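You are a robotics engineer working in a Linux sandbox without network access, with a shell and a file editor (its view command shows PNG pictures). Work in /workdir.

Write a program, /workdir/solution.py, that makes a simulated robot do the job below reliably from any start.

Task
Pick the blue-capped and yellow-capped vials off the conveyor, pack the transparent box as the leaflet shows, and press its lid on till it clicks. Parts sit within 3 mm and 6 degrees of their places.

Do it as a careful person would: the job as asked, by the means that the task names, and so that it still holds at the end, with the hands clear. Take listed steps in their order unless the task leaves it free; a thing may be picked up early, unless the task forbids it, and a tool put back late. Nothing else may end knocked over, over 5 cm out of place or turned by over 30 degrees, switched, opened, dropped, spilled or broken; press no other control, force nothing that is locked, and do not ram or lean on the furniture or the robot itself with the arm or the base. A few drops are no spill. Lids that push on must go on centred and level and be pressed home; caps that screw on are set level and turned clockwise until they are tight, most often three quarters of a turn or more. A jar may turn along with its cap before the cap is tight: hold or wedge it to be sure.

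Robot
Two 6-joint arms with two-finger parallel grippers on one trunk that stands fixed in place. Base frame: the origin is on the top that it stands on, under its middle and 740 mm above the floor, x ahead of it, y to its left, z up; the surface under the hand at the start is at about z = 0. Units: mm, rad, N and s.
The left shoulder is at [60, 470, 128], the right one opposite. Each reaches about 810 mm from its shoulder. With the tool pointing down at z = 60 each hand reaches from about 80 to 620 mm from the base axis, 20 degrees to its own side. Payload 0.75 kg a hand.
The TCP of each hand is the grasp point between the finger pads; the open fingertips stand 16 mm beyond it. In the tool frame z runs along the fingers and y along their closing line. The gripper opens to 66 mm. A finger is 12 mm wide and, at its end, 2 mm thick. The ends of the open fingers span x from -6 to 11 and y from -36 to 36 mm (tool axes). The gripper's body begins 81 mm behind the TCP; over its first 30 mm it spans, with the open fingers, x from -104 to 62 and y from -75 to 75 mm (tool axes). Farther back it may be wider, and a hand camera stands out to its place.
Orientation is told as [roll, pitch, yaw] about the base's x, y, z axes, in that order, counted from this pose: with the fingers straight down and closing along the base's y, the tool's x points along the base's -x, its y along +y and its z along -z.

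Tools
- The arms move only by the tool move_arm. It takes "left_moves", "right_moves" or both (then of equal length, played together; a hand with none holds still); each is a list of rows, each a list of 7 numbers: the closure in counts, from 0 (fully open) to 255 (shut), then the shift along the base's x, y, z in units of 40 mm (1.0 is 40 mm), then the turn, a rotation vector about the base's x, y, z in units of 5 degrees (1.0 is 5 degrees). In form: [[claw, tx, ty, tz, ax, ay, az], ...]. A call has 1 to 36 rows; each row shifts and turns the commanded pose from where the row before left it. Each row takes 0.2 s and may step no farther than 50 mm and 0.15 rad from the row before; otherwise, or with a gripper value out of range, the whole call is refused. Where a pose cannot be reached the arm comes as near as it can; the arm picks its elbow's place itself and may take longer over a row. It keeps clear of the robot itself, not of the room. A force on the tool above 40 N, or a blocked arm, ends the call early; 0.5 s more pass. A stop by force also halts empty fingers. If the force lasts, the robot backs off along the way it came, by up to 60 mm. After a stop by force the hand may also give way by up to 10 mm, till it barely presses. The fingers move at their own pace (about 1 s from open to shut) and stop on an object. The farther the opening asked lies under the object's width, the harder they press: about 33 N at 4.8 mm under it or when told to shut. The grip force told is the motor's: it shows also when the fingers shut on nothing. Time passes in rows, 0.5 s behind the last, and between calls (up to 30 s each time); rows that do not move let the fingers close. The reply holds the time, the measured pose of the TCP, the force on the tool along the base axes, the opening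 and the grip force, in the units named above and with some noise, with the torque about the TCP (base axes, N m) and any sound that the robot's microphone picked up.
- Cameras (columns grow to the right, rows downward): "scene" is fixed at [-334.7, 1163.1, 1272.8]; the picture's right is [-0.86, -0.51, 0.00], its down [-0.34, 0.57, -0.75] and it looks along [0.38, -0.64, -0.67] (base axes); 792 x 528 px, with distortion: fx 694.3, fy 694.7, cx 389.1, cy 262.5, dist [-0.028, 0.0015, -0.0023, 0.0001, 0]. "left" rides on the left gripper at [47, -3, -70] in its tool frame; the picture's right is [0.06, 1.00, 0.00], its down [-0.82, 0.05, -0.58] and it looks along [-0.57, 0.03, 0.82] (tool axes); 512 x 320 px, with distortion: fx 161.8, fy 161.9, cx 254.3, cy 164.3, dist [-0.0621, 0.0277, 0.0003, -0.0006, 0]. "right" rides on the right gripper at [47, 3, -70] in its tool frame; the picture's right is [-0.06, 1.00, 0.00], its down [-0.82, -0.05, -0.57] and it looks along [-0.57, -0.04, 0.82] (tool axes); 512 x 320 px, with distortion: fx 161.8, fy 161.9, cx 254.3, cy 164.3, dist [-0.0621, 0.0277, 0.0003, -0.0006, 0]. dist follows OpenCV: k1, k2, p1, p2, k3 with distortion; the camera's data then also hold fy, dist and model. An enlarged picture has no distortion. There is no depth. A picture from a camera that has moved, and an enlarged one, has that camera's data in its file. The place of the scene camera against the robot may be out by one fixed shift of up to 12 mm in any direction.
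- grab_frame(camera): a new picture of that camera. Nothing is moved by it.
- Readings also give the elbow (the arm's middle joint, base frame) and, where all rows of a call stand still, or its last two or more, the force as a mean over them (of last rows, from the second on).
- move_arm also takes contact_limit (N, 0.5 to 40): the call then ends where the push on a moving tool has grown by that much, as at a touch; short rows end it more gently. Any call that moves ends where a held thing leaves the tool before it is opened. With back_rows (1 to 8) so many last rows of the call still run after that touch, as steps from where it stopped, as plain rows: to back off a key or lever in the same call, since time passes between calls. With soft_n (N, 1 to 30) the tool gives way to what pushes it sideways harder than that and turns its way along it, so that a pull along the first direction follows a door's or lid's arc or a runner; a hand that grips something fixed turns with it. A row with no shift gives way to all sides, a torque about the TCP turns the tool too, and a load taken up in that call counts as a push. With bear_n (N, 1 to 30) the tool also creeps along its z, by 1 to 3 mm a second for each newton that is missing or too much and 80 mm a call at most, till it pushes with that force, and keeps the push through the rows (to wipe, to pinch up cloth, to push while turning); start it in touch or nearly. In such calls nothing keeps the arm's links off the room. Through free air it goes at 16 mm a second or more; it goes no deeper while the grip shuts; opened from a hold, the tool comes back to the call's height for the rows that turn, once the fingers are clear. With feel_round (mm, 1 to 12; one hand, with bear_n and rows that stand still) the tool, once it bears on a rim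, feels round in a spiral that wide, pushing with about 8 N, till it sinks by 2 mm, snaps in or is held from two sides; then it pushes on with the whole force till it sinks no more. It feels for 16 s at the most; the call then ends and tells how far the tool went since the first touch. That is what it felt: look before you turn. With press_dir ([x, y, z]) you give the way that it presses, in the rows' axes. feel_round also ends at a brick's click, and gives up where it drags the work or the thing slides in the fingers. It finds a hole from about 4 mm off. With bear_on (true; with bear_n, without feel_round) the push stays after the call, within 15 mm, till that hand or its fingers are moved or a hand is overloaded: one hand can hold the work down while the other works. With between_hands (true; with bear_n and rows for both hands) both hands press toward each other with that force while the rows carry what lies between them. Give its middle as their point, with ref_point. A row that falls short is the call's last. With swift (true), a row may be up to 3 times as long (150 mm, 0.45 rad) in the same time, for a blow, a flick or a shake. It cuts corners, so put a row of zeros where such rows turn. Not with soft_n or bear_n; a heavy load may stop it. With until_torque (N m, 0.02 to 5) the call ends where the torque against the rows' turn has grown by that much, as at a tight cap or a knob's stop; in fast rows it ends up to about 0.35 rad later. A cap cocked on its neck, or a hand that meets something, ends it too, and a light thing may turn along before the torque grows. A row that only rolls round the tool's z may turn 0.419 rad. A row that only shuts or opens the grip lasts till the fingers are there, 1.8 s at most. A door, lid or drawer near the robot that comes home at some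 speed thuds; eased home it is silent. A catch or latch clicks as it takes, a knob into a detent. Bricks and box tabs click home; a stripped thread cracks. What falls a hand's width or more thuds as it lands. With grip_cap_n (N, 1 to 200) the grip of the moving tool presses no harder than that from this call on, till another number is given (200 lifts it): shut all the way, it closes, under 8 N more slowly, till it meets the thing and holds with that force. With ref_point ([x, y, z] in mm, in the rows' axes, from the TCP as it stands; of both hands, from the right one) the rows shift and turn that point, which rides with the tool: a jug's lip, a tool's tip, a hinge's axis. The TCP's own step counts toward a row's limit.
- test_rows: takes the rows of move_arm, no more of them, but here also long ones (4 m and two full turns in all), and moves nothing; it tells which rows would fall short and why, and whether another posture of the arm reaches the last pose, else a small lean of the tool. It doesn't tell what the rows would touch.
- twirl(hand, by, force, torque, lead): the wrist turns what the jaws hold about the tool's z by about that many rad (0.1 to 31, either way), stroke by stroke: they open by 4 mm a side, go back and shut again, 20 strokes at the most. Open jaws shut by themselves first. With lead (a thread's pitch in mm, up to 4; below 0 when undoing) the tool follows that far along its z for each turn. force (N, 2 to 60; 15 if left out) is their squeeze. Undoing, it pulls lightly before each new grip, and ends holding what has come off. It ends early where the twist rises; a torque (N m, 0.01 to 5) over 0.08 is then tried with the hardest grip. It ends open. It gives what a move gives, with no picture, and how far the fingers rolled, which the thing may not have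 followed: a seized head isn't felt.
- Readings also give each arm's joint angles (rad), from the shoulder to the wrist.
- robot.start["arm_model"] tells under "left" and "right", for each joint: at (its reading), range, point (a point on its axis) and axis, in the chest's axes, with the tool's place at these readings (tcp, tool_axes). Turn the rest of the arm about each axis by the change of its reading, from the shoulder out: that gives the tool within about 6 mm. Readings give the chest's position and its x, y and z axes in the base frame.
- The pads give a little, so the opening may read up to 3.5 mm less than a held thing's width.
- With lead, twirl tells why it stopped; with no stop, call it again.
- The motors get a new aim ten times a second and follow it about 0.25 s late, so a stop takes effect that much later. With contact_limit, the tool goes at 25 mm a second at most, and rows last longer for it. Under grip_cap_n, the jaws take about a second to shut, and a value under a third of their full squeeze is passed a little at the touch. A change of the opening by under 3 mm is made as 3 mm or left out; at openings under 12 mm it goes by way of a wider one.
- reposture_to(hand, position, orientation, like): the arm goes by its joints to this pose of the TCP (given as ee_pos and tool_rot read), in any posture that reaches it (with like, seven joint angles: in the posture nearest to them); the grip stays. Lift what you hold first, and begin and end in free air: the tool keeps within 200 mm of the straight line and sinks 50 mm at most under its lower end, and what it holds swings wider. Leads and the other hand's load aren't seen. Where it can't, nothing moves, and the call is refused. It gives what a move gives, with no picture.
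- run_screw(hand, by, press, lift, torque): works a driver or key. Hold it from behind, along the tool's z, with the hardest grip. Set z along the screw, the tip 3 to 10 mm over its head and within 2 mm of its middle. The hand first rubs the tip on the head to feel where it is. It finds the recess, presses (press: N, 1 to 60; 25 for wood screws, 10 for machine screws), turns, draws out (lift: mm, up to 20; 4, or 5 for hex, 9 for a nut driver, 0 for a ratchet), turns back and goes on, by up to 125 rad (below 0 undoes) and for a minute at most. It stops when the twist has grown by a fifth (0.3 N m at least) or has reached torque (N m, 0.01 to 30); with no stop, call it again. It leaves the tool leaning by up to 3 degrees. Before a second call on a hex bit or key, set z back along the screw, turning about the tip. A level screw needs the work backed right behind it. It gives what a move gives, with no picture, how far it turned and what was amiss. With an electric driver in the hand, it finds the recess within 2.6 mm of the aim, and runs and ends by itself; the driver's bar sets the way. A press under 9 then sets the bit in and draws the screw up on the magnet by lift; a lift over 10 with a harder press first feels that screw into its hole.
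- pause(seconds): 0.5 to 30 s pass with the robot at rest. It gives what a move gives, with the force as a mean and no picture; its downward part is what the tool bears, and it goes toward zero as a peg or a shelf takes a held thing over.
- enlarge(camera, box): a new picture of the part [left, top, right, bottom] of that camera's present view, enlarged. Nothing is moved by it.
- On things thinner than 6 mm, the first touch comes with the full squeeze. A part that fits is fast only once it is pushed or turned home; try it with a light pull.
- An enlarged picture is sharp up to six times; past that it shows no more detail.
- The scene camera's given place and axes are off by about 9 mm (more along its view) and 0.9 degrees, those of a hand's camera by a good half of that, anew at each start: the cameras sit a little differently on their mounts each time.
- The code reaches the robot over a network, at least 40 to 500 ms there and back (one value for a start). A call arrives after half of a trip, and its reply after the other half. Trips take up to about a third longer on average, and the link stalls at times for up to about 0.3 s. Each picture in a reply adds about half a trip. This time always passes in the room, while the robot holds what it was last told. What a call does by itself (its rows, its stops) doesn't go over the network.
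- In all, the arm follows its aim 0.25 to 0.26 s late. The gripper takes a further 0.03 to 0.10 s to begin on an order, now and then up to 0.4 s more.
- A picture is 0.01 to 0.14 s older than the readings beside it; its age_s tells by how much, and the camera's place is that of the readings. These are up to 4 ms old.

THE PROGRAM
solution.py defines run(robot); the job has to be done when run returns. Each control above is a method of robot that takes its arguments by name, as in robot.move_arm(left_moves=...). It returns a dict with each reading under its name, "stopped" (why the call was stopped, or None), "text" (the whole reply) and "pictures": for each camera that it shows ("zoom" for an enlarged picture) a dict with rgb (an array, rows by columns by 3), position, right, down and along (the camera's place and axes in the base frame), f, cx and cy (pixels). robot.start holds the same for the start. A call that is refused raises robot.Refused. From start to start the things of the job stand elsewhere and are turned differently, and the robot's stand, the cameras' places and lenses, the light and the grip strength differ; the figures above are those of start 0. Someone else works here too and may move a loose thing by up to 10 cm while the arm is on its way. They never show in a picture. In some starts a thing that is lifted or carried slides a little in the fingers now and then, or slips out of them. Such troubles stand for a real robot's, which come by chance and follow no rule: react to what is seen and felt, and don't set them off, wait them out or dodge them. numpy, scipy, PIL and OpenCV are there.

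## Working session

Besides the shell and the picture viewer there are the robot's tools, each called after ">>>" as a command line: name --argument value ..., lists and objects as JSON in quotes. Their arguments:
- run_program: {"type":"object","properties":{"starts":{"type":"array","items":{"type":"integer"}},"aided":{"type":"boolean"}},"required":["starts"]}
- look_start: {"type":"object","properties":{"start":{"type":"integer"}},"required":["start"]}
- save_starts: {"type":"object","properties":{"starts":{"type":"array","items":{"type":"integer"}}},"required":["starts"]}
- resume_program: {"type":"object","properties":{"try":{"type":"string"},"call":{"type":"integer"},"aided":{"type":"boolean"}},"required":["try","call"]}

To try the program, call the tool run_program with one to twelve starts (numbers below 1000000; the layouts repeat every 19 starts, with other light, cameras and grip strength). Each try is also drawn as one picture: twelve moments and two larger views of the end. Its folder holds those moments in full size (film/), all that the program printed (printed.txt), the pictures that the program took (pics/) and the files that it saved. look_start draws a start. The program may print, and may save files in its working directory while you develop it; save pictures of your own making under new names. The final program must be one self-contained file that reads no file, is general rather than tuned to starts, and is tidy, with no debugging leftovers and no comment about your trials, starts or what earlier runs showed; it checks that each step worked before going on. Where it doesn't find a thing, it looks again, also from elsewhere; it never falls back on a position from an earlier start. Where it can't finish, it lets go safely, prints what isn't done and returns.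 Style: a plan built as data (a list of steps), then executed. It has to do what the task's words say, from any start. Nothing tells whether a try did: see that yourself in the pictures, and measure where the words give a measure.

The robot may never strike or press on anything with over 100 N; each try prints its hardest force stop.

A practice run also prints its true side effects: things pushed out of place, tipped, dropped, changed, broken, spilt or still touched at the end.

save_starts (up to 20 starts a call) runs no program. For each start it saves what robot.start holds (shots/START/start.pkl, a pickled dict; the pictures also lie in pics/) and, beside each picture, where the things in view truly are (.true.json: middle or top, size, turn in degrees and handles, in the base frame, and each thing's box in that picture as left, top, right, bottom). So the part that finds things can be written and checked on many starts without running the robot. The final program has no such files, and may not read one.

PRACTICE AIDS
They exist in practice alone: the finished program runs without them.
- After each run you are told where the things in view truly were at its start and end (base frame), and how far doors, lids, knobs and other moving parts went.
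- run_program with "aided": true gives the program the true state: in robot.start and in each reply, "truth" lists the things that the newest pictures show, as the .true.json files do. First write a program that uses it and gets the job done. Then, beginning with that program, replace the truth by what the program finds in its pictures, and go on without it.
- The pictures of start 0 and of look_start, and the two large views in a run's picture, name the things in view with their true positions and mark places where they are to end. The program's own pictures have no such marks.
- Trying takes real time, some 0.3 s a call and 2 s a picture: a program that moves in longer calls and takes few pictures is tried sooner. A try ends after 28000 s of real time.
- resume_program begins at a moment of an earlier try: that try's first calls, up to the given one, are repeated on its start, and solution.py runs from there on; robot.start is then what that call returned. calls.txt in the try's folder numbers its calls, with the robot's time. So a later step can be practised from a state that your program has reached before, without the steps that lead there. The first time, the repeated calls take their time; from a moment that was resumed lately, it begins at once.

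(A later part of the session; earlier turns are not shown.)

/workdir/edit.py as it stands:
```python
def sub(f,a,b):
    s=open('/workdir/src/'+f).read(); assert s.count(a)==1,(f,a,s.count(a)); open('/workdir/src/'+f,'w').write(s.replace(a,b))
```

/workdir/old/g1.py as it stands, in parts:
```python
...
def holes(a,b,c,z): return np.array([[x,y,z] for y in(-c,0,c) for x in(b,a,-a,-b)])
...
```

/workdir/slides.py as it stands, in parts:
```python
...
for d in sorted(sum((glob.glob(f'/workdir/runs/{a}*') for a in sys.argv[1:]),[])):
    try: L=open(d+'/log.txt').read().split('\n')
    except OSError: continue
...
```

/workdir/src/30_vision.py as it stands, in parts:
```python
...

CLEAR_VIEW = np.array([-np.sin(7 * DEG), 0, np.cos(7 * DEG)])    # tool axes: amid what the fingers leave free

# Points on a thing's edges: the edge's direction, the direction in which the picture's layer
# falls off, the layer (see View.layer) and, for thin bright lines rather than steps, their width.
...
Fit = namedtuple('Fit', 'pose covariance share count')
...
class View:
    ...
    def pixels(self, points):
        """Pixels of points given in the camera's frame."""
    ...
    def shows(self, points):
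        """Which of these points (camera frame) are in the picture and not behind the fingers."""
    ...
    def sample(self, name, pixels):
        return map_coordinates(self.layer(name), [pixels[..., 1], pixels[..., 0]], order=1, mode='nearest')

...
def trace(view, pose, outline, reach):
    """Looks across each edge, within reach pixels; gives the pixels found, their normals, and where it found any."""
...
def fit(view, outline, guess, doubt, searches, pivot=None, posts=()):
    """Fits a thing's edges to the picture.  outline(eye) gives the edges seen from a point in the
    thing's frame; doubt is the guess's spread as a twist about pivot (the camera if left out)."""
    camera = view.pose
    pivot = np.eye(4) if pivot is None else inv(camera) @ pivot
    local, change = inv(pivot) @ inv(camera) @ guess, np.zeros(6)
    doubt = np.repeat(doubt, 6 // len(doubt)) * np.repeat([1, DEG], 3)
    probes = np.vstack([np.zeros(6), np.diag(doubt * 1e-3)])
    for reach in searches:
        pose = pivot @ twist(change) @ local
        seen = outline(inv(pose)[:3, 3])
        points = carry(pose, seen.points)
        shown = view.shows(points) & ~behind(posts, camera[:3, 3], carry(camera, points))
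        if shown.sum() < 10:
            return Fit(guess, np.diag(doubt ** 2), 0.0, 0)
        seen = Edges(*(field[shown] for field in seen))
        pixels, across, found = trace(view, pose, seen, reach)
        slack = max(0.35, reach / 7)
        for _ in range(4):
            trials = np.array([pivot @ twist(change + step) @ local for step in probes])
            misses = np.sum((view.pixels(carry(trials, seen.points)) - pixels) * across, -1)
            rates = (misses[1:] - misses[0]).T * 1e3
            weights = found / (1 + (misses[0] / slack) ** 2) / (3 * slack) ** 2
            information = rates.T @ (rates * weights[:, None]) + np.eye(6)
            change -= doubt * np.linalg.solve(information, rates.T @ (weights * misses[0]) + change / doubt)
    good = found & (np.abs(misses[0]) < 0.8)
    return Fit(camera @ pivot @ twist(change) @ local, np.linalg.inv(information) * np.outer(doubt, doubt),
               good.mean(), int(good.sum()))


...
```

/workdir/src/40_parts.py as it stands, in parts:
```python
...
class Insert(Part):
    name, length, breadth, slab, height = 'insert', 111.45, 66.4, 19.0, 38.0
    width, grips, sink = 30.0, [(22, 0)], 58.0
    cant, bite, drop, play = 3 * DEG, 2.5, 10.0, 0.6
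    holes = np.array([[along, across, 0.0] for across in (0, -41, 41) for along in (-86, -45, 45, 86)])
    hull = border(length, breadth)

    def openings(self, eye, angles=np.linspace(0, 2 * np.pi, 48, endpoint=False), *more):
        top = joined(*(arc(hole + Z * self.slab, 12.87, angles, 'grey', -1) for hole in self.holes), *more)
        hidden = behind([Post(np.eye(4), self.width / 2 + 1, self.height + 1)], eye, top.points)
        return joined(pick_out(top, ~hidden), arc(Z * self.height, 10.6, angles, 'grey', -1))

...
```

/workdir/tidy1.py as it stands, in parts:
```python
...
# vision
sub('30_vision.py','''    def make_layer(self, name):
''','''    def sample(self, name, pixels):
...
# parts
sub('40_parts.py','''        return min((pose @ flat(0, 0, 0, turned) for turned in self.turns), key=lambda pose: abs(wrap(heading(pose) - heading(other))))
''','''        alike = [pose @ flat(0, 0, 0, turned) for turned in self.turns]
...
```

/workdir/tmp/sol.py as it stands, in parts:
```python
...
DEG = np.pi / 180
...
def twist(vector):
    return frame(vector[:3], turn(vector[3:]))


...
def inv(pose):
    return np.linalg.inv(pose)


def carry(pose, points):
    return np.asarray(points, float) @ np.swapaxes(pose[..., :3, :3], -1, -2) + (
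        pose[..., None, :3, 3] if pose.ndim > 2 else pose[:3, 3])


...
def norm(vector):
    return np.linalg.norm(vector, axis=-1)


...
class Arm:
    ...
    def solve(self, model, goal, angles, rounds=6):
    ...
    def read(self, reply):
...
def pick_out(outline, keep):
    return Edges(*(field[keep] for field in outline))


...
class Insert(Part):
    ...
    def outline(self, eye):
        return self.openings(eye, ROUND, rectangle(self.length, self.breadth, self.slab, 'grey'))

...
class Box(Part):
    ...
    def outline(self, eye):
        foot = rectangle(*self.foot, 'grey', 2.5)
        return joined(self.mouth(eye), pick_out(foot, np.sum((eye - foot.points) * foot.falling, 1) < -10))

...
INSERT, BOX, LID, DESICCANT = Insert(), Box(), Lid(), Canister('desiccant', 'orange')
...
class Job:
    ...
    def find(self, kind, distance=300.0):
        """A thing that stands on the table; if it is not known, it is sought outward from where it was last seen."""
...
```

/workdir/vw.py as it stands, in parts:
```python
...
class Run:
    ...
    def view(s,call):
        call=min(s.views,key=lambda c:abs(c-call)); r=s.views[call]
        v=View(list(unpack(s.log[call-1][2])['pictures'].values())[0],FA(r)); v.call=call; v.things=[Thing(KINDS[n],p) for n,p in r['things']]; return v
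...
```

View /workdir/tmp/v.png

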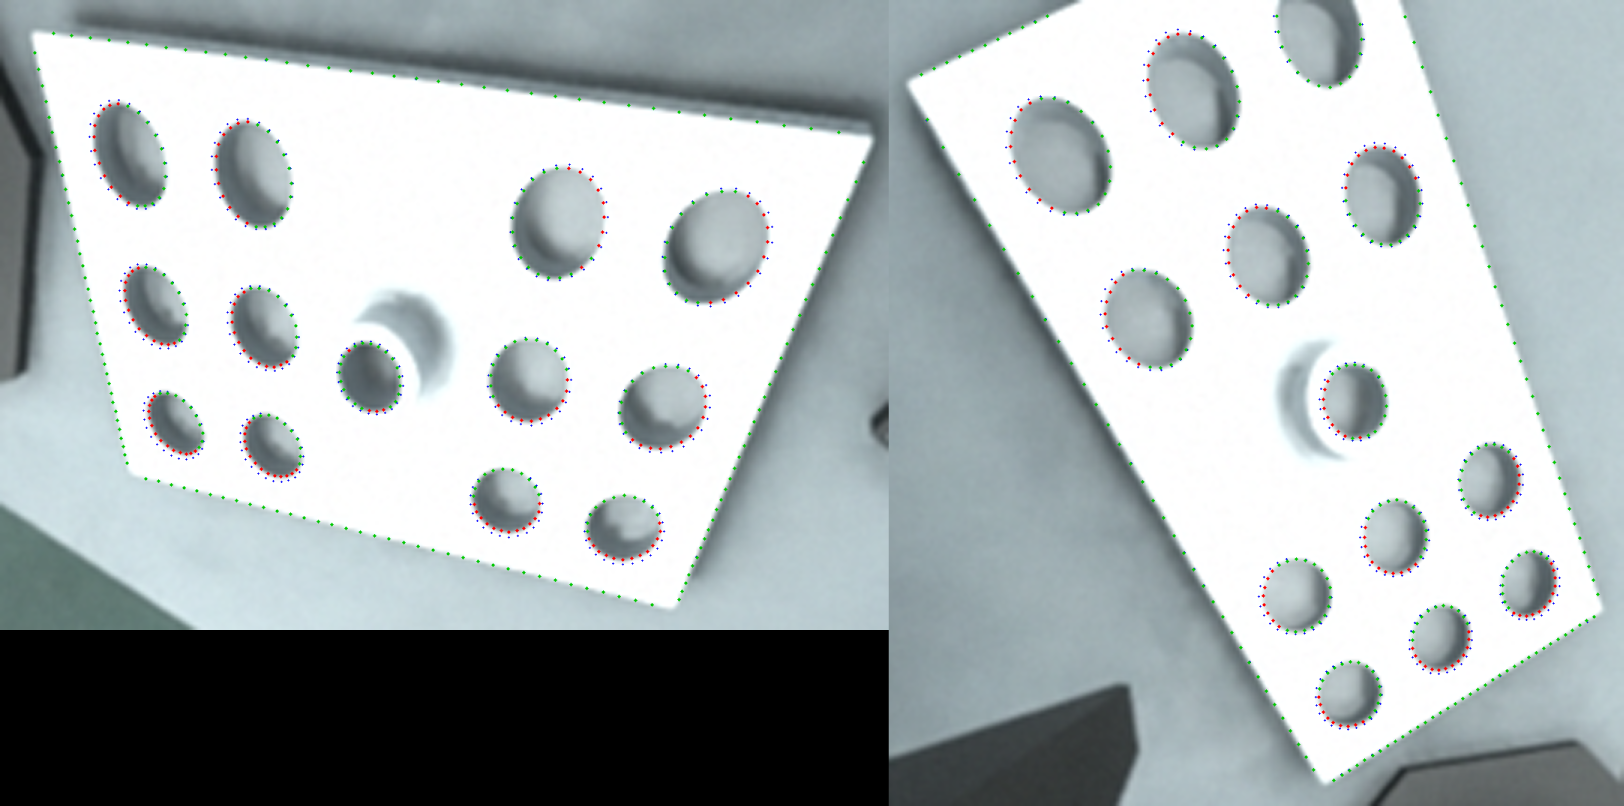

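```bash
cd /workdir && python - <<'E'
from edit import sub
sub('30_vision.py','''    """Fits a thing's edges to the picture.  outline(eye) gives the edges seen from a point in the
    thing's frame; doubt is the guess's spread as a twist about pivot (the camera if left out)."""
''','''    """Fits a thing's edges, and the glare round white faces, to the picture.  outline(eye) gives the edges seen from
    a point in the thing's frame; doubt is the guess's spread as a twist about pivot (the camera if left out)."""
''')
sub('30_vision.py','''    local, change = inv(pivot) @ inv(camera) @ guess, np.zeros(6)
    doubt = np.repeat(doubt, 6 // len(doubt)) * np.repeat([1, DEG], 3)
    probes = np.vstack([np.zeros(6), np.diag(doubt * 1e-3)])
    for reach in searches:
        pose = pivot @ twist(change) @ local
''','''    local, change = inv(pivot) @ inv(camera) @ guess, np.zeros(7)
    doubt = np.r_[np.repeat(doubt, 6 // len(doubt)) * np.repeat([1, DEG], 3), GLARE]
    probes = np.vstack([np.zeros(7), np.diag(doubt * 1e-3)])
    for reach in searches:
        pose = pivot @ twist(change[:6]) @ local
''')
sub('30_vision.py','return Fit(guess, np.diag(doubt ** 2), 0.0, 0)','return Fit(guess, np.diag(doubt[:6] ** 2), 0.0, 0)')
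sub('30_vision.py','''        slack = max(0.35, reach / 7)
        for _ in range(4):
            trials = np.array([pivot @ twist(change + step) @ local for step in probes])
            misses = np.sum((view.pixels(carry(trials, seen.points)) - pixels) * across, -1)
''','''        slack, white = max(0.35, reach / 7), (seen.layer == 'grey') & (seen.width == 0)
        for _ in range(4):
            trials = change + probes
            poses = np.array([pivot @ twist(trial[:6]) @ local for trial in trials])
            misses = np.sum((view.pixels(carry(poses, seen.points)) - pixels) * across, -1) + trials[:, 6:] * white
''')
sub('30_vision.py','weights[:, None]) + np.eye(6)','weights[:, None]) + np.eye(7)')
sub('30_vision.py','''    return Fit(camera @ pivot @ twist(change) @ local, np.linalg.inv(information) * np.outer(doubt, doubt),
               good.mean(), int(good.sum()))
''','''    covariance = np.linalg.inv(information) * np.outer(doubt, doubt)
    return Fit(camera @ pivot @ twist(change[:6]) @ local, covariance[:6, :6], good.mean(), int(good.sum()))
''')
sub('30_vision.py','''fingers leave free
''','''fingers leave free
GLARE = 0.6                                                      # about so many pixels an overexposed face spreads
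''')
E
cat > t51.py <<'E'
# joint fit of the insert's shape with a glare per picture
from vw import *
from scipy.optimize import least_squares
data=[]
for d in sorted(glob.glob('/workdir/runs/02[346]*')):
    R=Run(d.split('/')[-1]); L=open(d+'/log.txt').read().split('\n')
    calls=[int(l[1:l.find(']')]) for l in L if ' learn ' in l and 'insert' in l]
    if '208' in d: calls=list(range(10,27,2))
    for c in calls[:9]:
        F=[f for f in R.fits if f[0]==c and f[1]=='insert']
        if not F: continue
        v=R.view(c); f=max(F,key=lambda f:f[4]*f[5]); g=fit(v,INSERT.outline,v.pose@f[3],(20,6),[3,2,2]); P=inv(v.pose)@g.pose
        o=INSERT.outline(inv(P)[:3,3]); o=pick_out(o,v.shows(carry(P,o.points))); px,ac,found=trace(v,P,o,2)
        o=pick_out(o,found); px,ac=px[found],ac[found]
        inside=v.sample('grey',px-2.5*ac)
        v.layers={}; v.rgb=v.rgb[:1]
        data.append((d[-3:],c,v,P,o,px,ac,f[4],g.share,np.median(inside),(inv(f[3])@P)[:3,3]))
rows=[]; H=np.zeros((8,8)); B=np.zeros(8); per=[]
for name,c,v,P,o,px,ac,s0,s1,ins,dp in data:
    p=o.points; boss=p[:,2]>30; rect=(np.abs(p[:,0])>111)|(np.abs(p[:,1])>66); hole=~boss&~rect
    mid=INSERT.holes[np.argmin(norm(p[:,None,:2]-INSERT.holes[:,:2]),1)]
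    D=np.zeros((8,)+p.shape); D[0][hole]=-o.falling[hole]; D[1][boss]=-o.falling[boss]; D[2][boss]=Z
    D[3][rect]=o.falling[rect]*X; D[4][rect]=o.falling[rect]*Y
    D[5][hole]=(np.sign(mid[:,0])*(np.abs(mid[:,0])<50))[hole,None]*X; D[6][hole]=np.sign(mid[hole,1])[:,None]*Y
    D[7][hole]=(np.sign(mid[:,0])*(np.abs(mid[:,0])>50))[hole,None]*X
    m=lambda P,p:np.sum((v.pixels(carry(P,p))-px)*ac,1); m0=m(P,p)
    J=np.c_[np.array([(m(twist(e*1e-4)@P,p)-m0)/1e-4 for e in np.eye(6)]).T,np.ones(len(p))]
    S=np.array([(m(P,p+d*1e-3)-m0)/1e-3 for d in D]).T
    r=m0-np.median(m0); w=np.sqrt(1/(1+(r/0.35)**2))[:,None]
    Q=np.linalg.lstsq(J*w,np.c_[S,m0]*w,rcond=None)[0]; E=(np.c_[S,m0]-J@Q)*w
    H+=E[:,:8].T@E[:,:8]; B+=E[:,:8].T@E[:,8]; per.append(Q[6])
x=np.r_[-np.linalg.solve(H[:7,:7],B[:7]),0]; print('hole r, boss r, boss z, length, breadth, inner, across:',x)
gl=np.array([-(q[:8]@x+q[8]) for q in per]); ins=np.array([d[9] for d in data]); names=np.array([d[0] for d in data])
for n in np.unique(names):
    k=names==n; sub_=[d for d in data if d[0]==n]
    print(n,k.sum(),'white %.0f glare %.2f +- %.2f'%(ins[k].mean(),gl[k].mean(),gl[k].std()),'share %.2f -> %.2f (min %.2f)'%(np.mean([d[7] for d in sub_]),np.mean([d[8] for d in sub_]),min(d[8] for d in sub_)),np.mean([d[10] for d in sub_],0))
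E
python t51.py
```

```text
hole r, boss r, boss z, length, breadth, inner, across: [ 0.03  0.14  0.32 -0.12 -0.05 -0.   -0.01  0.  ]
112 9 white 209 glare 0.20 +- 0.02 share 1.00 -> 1.00 (min 1.00) [-0.03  0.03 -0.23]
113 9 white 227 glare 0.22 +- 0.02 share 1.00 -> 1.00 (min 1.00) [ 0.03  0.01 -0.29]
114 9 white 191 glare 0.17 +- 0.02 share 1.00 -> 1.00 (min 1.00) [-0.01  0.03 -0.19]
115 9 white 206 glare 0.24 +- 0.03 share 1.00 -> 1.00 (min 1.00) [ 0.04  0.02 -0.34]
116 9 white 229 glare 0.11 +- 0.02 share 1.00 -> 1.00 (min 1.00) [-0.01  0.01 -0.09]
117 9 white 222 glare 0.13 +- 0.02 share 1.00 -> 1.00 (min 0.99) [-0.02  0.01 -0.13]
118 9 white 226 glare 0.26 +- 0.02 share 1.00 -> 1.00 (min 1.00) [-0.02  0.08 -0.47]
119 9 white 238 glare 0.14 +- 0.01 share 1.00 -> 1.00 (min 1.00) [ 0.   -0.   -0.14]
120 9 white 238 glare 0.25 +- 0.03 share 1.00 -> 1.00 (min 1.00) [ 0.07  0.05 -0.41]
121 9 white 227 glare 0.33 +- 0.03 share 1.00 -> 1.00 (min 1.00) [-0.01 -0.04 -0.6 ]
122 9 white 214 glare 0.26 +- 0.02 share 1.00 -> 1.00 (min 1.00) [-0.01  0.03 -0.34]
123 9 white 217 glare 0.19 +- 0.02 share 1.00 -> 1.00 (min 1.00) [ 0.02 -0.   -0.21]
124 9 white 205 glare 0.41 +- 0.03 share 0.97 -> 1.00 (min 1.00) [ 0.    0.   -0.92]
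125 9 white 205 glare 0.22 +- 0.02 share 1.00 -> 1.00 (min 1.00) [-0.02 -0.02 -0.28]
126 9 white 238 glare 0.28 +- 0.03 share 1.00 -> 1.00 (min 1.00) [-0.    0.03 -0.44]
127 9 white 221 glare 0.16 +- 0.03 share 1.00 -> 1.00 (min 1.00) [ 0.02  0.05 -0.18]
128 9 white 243 glare 0.24 +- 0.03 share 1.00 -> 1.00 (min 1.00) [ 0.02 -0.01 -0.34]
129 9 white 200 glare 0.32 +- 0.02 share 1.00 -> 1.00 (min 1.00) [-0.13  0.08 -0.63]
130 9 white 192 glare 0.28 +- 0.03 share 1.00 -> 1.00 (min 1.00) [-0.03 -0.01 -0.46]
131 9 white 224 glare 0.29 +- 0.02 share 1.00 -> 1.00 (min 1.00) [-0.06  0.03 -0.45]
132 9 white 210 glare 0.24 +- 0.02 share 1.00 -> 1.00 (min 0.99) [ 0.    0.01 -0.29]
134 9 white 224 glare 0.30 +- 0.03 share 1.00 -> 1.00 (min 1.00) [ 0.08  0.06 -0.6 ]
136 9 white 190 glare 0.39 +- 0.03 share 0.98 -> 1.00 (min 1.00) [-0.08  0.1  -0.97]
155 9 white 235 glare 0.28 +- 0.03 share 1.00 -> 1.00 (min 0.99) [-0.06  0.06 -0.5 ]
200 9 white 236 glare 0.34 +- 0.03 share 1.00 -> 1.00 (min 1.00) [-0.01 -0.03 -0.67]
201 9 white 213 glare 0.33 +- 0.02 share 1.00 -> 1.00 (min 1.00) [-0.02 -0.04 -0.57]
202 9 white 238 glare 0.14 +- 0.02 share 1.00 -> 1.00 (min 1.00) [ 0.01  0.02 -0.14]
203 9 white 243 glare 0.14 +- 0.02 share 1.00 -> 1.00 (min 1.00) [ 0.01  0.03 -0.14]
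204 9 white 222 glare 0.14 +- 0.02 share 1.00 -> 1.00 (min 0.99) [ 0.03 -0.01 -0.14]
205 9 white 199 glare 0.41 +- 0.04 share 0.97 -> 1.00 (min 1.00) [-0.12  0.09 -1.  ]
206 9 white 218 glare 0.21 +- 0.02 share 1.00 -> 1.00 (min 1.00) [-0.03 -0.01 -0.27]
207 9 white 189 glare 0.18 +- 0.01 share 1.00 -> 1.00 (min 1.00) [-0.02  0.02 -0.18]
208 9 white 252 glare 0.52 +- 0.11 share 0.84 -> 1.00 (min 1.00) [ 0.08  0.11 -1.35]
209 9 white 203 glare 0.22 +- 0.02 share 1.00 -> 1.00 (min 1.00) [ 0.    0.02 -0.25]
210 9 white 228 glare 0.15 +- 0.03 share 1.00 -> 1.00 (min 1.00) [ 0.03  0.01 -0.16]
211 9 white 246 glare 0.14 +- 0.02 share 1.00 -> 1.00 (min 1.00) [-0.01  0.02 -0.14]
```

```bash
cd /workdir && python - <<'E'
from edit import sub
sub('30_vision.py','# about so many pixels an overexposed face spreads','# about so many pixels blur spreads a white face')
sub('40_parts.py',"'insert', 111.45, 66.4, 19.0, 38.0","'insert', 111.35, 66.35, 19.0, 38.0")
sub('40_parts.py',"12.87, angles","12.9, angles")
sub('40_parts.py',"self.height, 10.6, angles","self.height, 10.7, angles")
E
grep -n "STEP 17" -A45 runs/026_start200/log.txt | cut -c1-200 | head -60; python st.py 026 q
```

```text
319:[434] STEP 17 press the lid on till it clicks
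320-[437] found lid [  93.75 -272.12    0.  ] 14
321-[437] grasp right lid [  93.75 -272.12    0.  ] -> [178.81 -26.06  56.  ] cost 1.1 lean 0 z 30.0
322-[443]   measured [ 2.09 -0.29  0.3  -0.28  0.57 -0.19]
323-[447]   drawn to [  95.84 -262.41    0.3 ] 14 [ 0.2 -7.7  1.4]
324-[449]   load at pinch x,y -1.96 -0.14 height 20.9 swing -4.8 roll 0.1 share 0.76 n 35 w 13.4
325-[449]   picked width 13.4 held [-0.22 -0.17 20.84]
326-[452]   load at pinch x,y -1.77 -0.30 height 20.6 swing -4.0 roll 0.1 share 0.74 n 35 w 13.4
327-[452]   holder kept
328-[453]     nudge miss [ 0.06 -0.83  1.08 -0.01 -0.12 -0.01] z 74.4 F [0.2 1.2 3.2]
329-[454]   load at pinch x,y -1.62 -0.63 height 20.8 swing -3.1 roll 0.5 share 0.81 n 38 w 13.4
330-[454]   holder kept
331-[455]     nudge miss [-0.21  1.09 -0.97  0.18 -0.01 -0.04] z 67.3 F [ -3.9 -13.3  -2.4]
332-[456]     nudge miss [-0.12 -0.42 -0.16 -0.16 -0.04  0.04] z 66.6 F [-0.6  1.9  2.9]
333-[457]     nudge miss [-0.07 -0.32  3.82 -0.28 -0.02  0.15] z 61.1 F [-0.2  2.7 10.3]
334-[457]   sinks False off [-0.07 -0.32  4.82 -0.28 -0.02  0.15]
335-[461]   load at pinch x,y -3.05 -0.75 height 21.4 swing -6.2 roll 1.0 share 0.77 n 36 w 13.4
336-[461]   holder kept
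337-[462]     nudge miss [ 0.12 -1.33 -4.07 -0.71  0.07 -0.27] z 69.2 F [ 3.8 13.9 -0.7]
338-[463]   load at pinch x,y -2.97 -0.75 height 21.4 swing -6.3 roll 1.1 share 0.77 n 36 w 13.4
339-[463]   holder kept
340-[464]     nudge miss [ 0.31 -0.04 -0.14  0.13  0.16  0.23] z 68.2 F [ 3.2 13.9  0.9]
341-[465]     nudge miss [ 0.35  0.22  5.68  0.67 -0.13  0.26] z 63.0 F [1.3 3.  5.5]
342-[465]   sinks False off [ 0.35  0.22  6.68  0.67 -0.13  0.26]
343-[469]   load at pinch x,y -3.86 -0.13 height 19.9 swing -7.0 roll 0.9 share 0.73 n 33 w 13.4
344-[469]   holder kept
345-[470]     nudge miss [0.49 0.17 0.41 0.1  0.02 0.26] z 73.7 F [0.8 0.8 3.1]
346-[471]   load at pinch x,y -3.89 -0.12 height 19.9 swing -7.0 roll 0.9 share 0.71 n 32 w 13.4
347-[471]   holder kept
348-[472]     nudge miss [ 0.61 -0.44  0.27 -0.03 -0.1  -0.22] z 68.6 F [0.9 0.9 3.9]
349-[473]     nudge miss [ 0.09  0.8  -0.54  0.09 -0.12  0.09] z 66.3 F [1.  0.6 3.2]
350-[474]     nudge miss [-0.1   0.24 -0.54  0.1  -0.01  0.22] z 64.8 F [-1.3 -2.6  2.5]
351-[475]     nudge miss [-0.16  0.45  4.91  0.37  0.01  0.09] z 62.2 F [ 1.7  3.2 15.2]
352-[475]   sinks False off [-0.16  0.45  5.91  0.37  0.01  0.09]
353-[479]   load at pinch x,y -4.63 -0.11 height 20.2 swing -8.9 roll 0.3 share 0.75 n 33 w 13.4
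354-[479]   holder kept
355-[480]     nudge miss [ 0.08 -1.   -0.74 -0.19 -0.06 -0.03] z 72.6 F [1.4 2.1 4. ]
356-[481]   load unseen
357-[483]   load unseen
358-[485]   load unseen
359-[486]   ! inspect the lid cannot be made out in the fingers
360-[486] TROUBLE the lid cannot be made out in the fingers
361-[489]   load at pinch x,y -4.77 -0.06 height 20.1 swing -8.9 roll 0.3 share 0.76 n 34 w 13.4
362-[490]     nudge miss [-1.09 -1.67  1.29  0.39  0.22 -0.01] z 1.6 F [0.8 0.5 6.9]
363-[491]     nudge miss [-0.25 -0.89 -0.17  0.14  0.2  -0.21] z 0.1 F [-3.3 -8.9  5.6]
364:[493] STEP 17 press the lid on till it clicks
365-[495] found lid [  90.33 -264.2     0.  ] 15
366-[495] grasp right lid [  90.33 -264.2     0.  ] -> [178.81 -26.06  56.  ] cost 3.2 lean 0 z 30.0
367-[501]   measured [-1.79 -0.45  0.04 -0.02 -0.66 -0.09]
368-[504]   drawn to [  88.54 -264.65    0.04] 15 [-2.3 -0.6 13.1]
369-[506]   load at pinch x,y 2.05 0.04 height 19.9 swing 0.2 roll 0.1 share 0.85 n 41 w 13.4
370-[506]   picked width 13.4 held [ 1.98  0.02 19.87]
371-[510]   load at pinch x,y -0.63 0.13 height 20.4 swing -0.4 roll 0.2 share 0.81 n 39 w 13.4
372-[510]   holder kept
373-[511]     nudge miss [-1.56  0.32 -3.1  -0.35  0.24  0.4 ] z 70.3 F [ 2.6 12.  -0.3]
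374-[512]   load at pinch x,y -0.69 0.09 height 20.4 swing -0.4 roll 0.1 share 0.80 n 39 w 13.4
375-[512]   holder kept
376-[513]     nudge miss [ 0.69 -0.29 -2.62 -0.04  0.15  0.09] z 65.8 F [ 3.5 15.1 -0.2]
377-[514]     nudge miss [ 1.13 -0.14 -0.92 -0.05 -0.15 -0.44] z 66.0 F [ 0.2  0.1 -6.9]
378-[515]     nudge miss [-0.47 -0.97 -0.01 -0.1  -0.11 -0.28] z 65.4 F [ 4.1 15.9 -2. ]
== 026_start200
 404 r d c1.1 L15 | None
      [407] TROUBLE the desiccant is no longer where it was
      
 437 r l c1.1 L0 | (x-2.0 y-0.1 h20.9 s-5 r0.1 0.76) w13.4 (x-1.8 y-0.3 h20.6 s-4 r0.1 0.74) 0.8 1.1 0.4 0.3[z+4] <NO 0.3@5> (x-3.0 y-0.8 h21.4 s-6 r1.0 0.77) 1.3[z-4] (x-3.0 y-0.8 h21.4 s-6 r1.1 0.77) 0.3 0.4[z+6] <NO 0.4@7> (x-3.9 y-0.1 h19.9 s-7 r0.9 0.73) 0.5 (x-3.9 y-0.1 h19.9 s-7 r0.9 0.71) 0.8 0.8 0.3 0.5[z+5] <NO 0.5@6> (x-4.6 y-0.1 h20.2 s-9 r0.3 0.75) 1.0 UNSEEN UNSEEN UNSEEN
      [486] TROUBLE the lid cannot be made out in the fingers
       (x-4.8 y-0.1 h20.1 s-9 r0.3 0.76) 2.0 0.9
 495 r l c3.2 L0 | (x2.0 y0.0 h19.9 s0 r0.1 0.85) w13.4 1.6[z-3] 0.7[z-3] 1.1 1.1 0.7[z+6] <NO 0.7@7> (x-0.7 y0.1 h20.5 s-0 r0.2 0.73) 1.6 0.5[z-4] 0.9[z+3] <1.0@4> 0.9 <1.4@3> snap
== 026_start201
== 026_start202
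 346 r b c2.2 L15 | 1.0 (x0.9 y0.1 h36.4 s-15 r0.1 0.97) w22.3 H1.8 0.8 kept 0.6 0.8 <0.7@9> 1.1 (x0.8 y0.1 h36.5 s-15 r-0.0 0.63) <1.0@0>
 452 r l c5.2 L25 | (x0.0 y0.1 h21.8 s-25 r-0.1 0.95) w13.3 0.1 0.8 0.9 0.4 0.3[z+7] <NO 0.3@8> 0.9[z+8] 2.9[z+7] 1.5 1.0 0.6[z+3] <0.6@4> 1.5[z+3] 1.7 <1.3@2> snap
== 026_start203
 456 r l c9.5 L25 | 2.0 (x-0.4 y-0.1 h23.6 s-25 r0.1 1.00) w13.2 0.1 1.1 1.4 0.5[z+7] 0.5[z+9] <NO 0.5@10> 0.7[z+4] 0.9 0.7 1.1 <1.0@2> <1.0@2> snap
== 026_start204
== 026_start205
 375 l b c4.2 L10 | 0.5 (x1.0 y0.1 h42.3 s-10 r0.2 0.79) w20.1 (x1.1 y0.2 h42.3 s-10 r0.3 0.73) H2.3 1.1 (x1.1 y0.2 h42.4 s-10 r0.3 0.79) kept 0.9 1.0 0.8 0.5 (x0.9 y0.2 h42.6 s-10 r0.3 0.78) <0.4@8> 1.1 0.3 (x0.7 y0.2 h42.8 s-10 r0.4 0.64) <0.3@2>
== 026_start206
== 026_start207
== 026_start208
[26] TROUBLE too few good views of the insert
[49] TROUBLE too few good views of the insert
[76] TROUBLE too few good views of the insert
[101] TROUBLE too few good views of the insert
== 026_start209
== 026_start210
 402 l d c9.8 L35 | 1.3 (x0.7 y0.1 h31.3 s-35 r0.0 0.83) w18.0 H2.2 0.5 kept 0.9 1.4 0.9 3.9[z+10] <NO 3.9@21> H0.8 1.1 kept 1.5 1.4 1.9 4.3[z+11] <NO 4.3@22> H0.2 0.3 H0.2 0.2 0.5 <0.6@12> 1.3[z+3] 1.3 1.3 1.3 <0.9@3>
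== 026_start211
 371 r b c1.6 L15 | (x-0.2 y0.3 h35.5 s-15 r0.1 0.97) w22.5 H0.7 1.4 kept 0.7 0.3 <0.5@8> 0.7 (x0.3 y0.3 h34.9 s-15 r-0.0 0.61) <1.0@2>
transfers 167 blocked 8
```

```bash
cd /workdir && python vw.py 026_200 "[443,449,454,471,481,506]" 2 1.5
```

```text
(no output)
```

View /workdir/tmp/v.png

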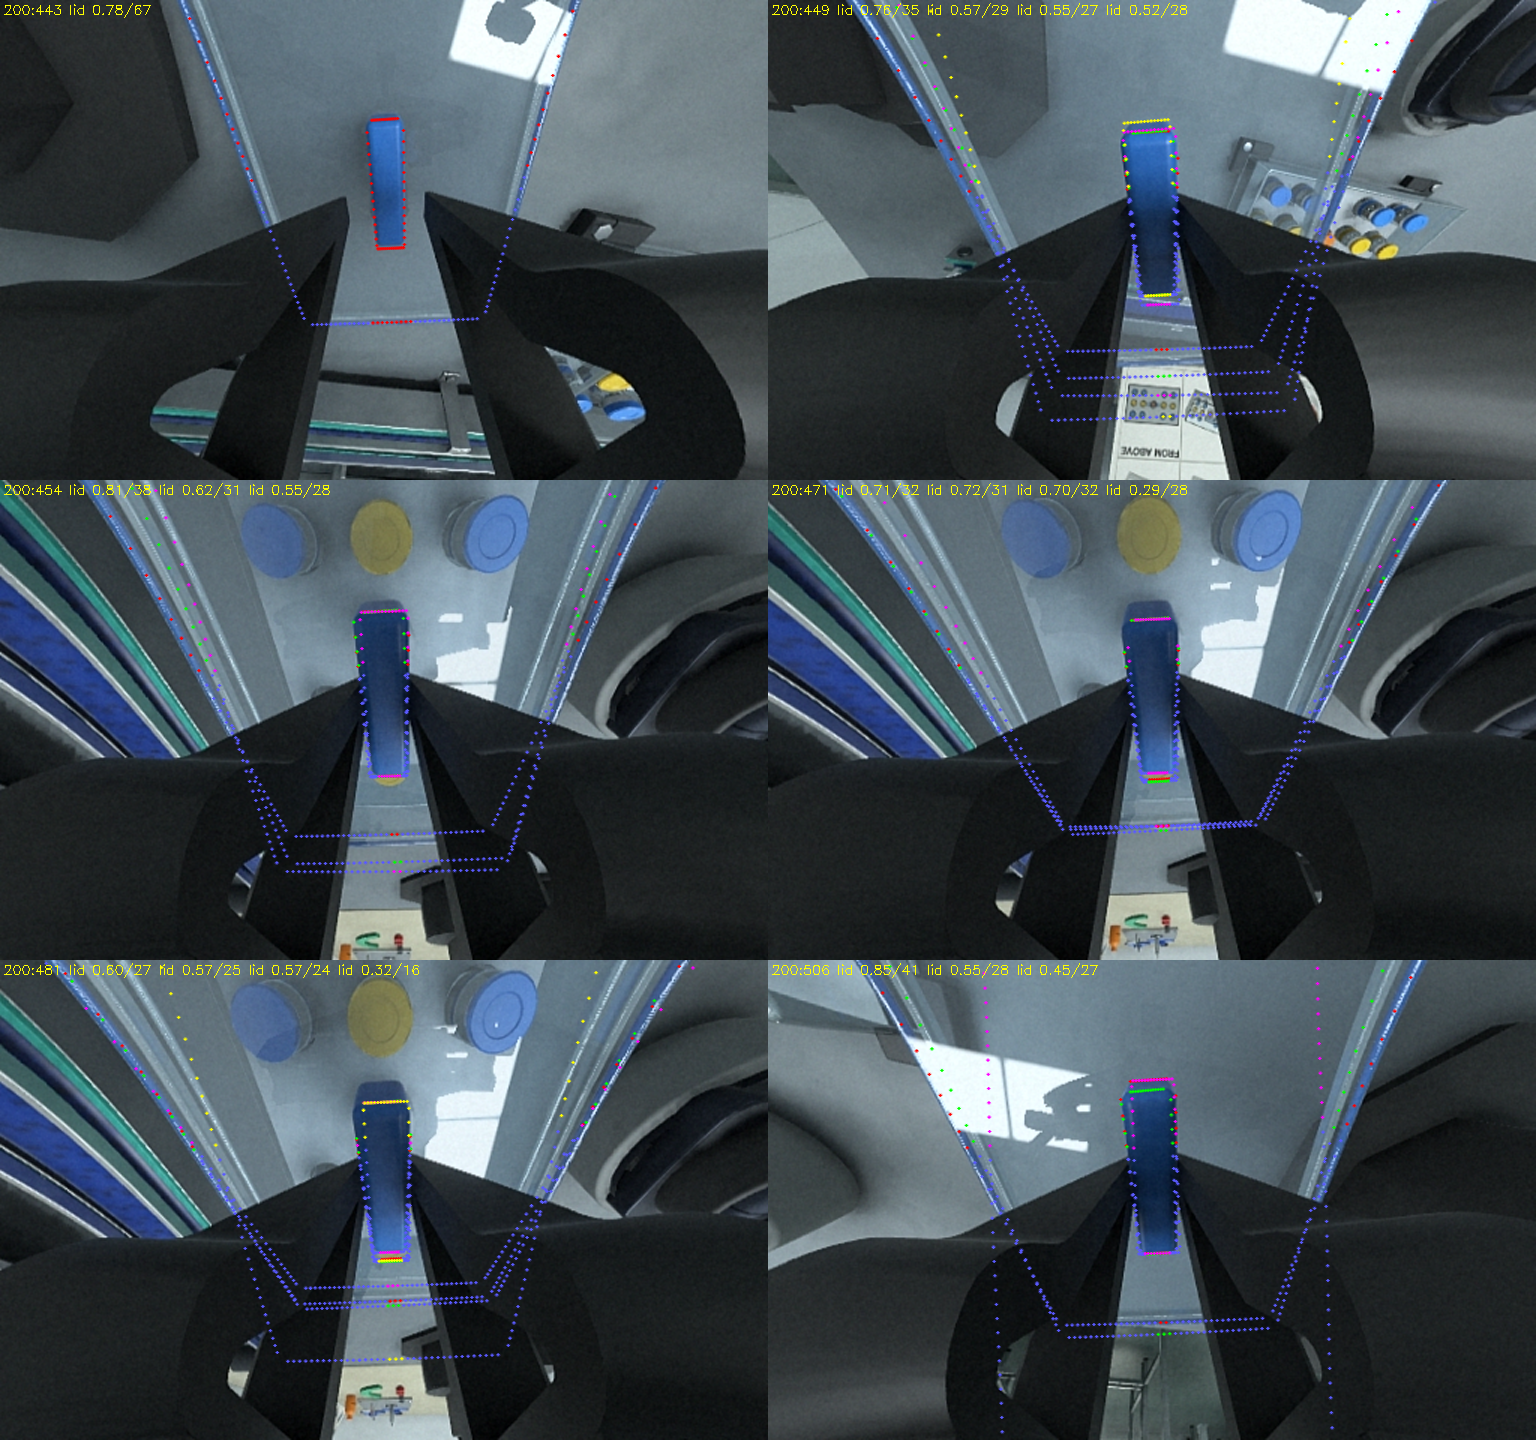

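```bash
cd /workdir && cat > t52.py <<'E'
from vw import *
rows=[]
for run,c in (('026_200',454),('026_200',506),('026_203',None),('024_129',None)):
    R=Run(run)
    if c is None: c=[k for k,r in R.views.items() if r['load'] and r['load'][0]=='lid'][1]
    v=R.view(c); r,g,b=cv2.split(cv2.GaussianBlur(v.rgb,(0,0),0.6)); grey=(r+g+b)/3
    L=[v.rgb[:260,60:452]]
    for x in ((b-r)*2+40,(b-r)/(grey+20)*200+40): L.append(np.repeat(np.clip(x,0,255)[:260,60:452,None],3,2))
    rows.append(np.hstack(L))
cv2.imwrite('tmp/v.png',cv2.resize(np.vstack(rows).astype(np.uint8),None,fx=1.3,fy=1.3,interpolation=cv2.INTER_CUBIC)[...,::-1])
E
python t52.py
```

```text
(no output)
```

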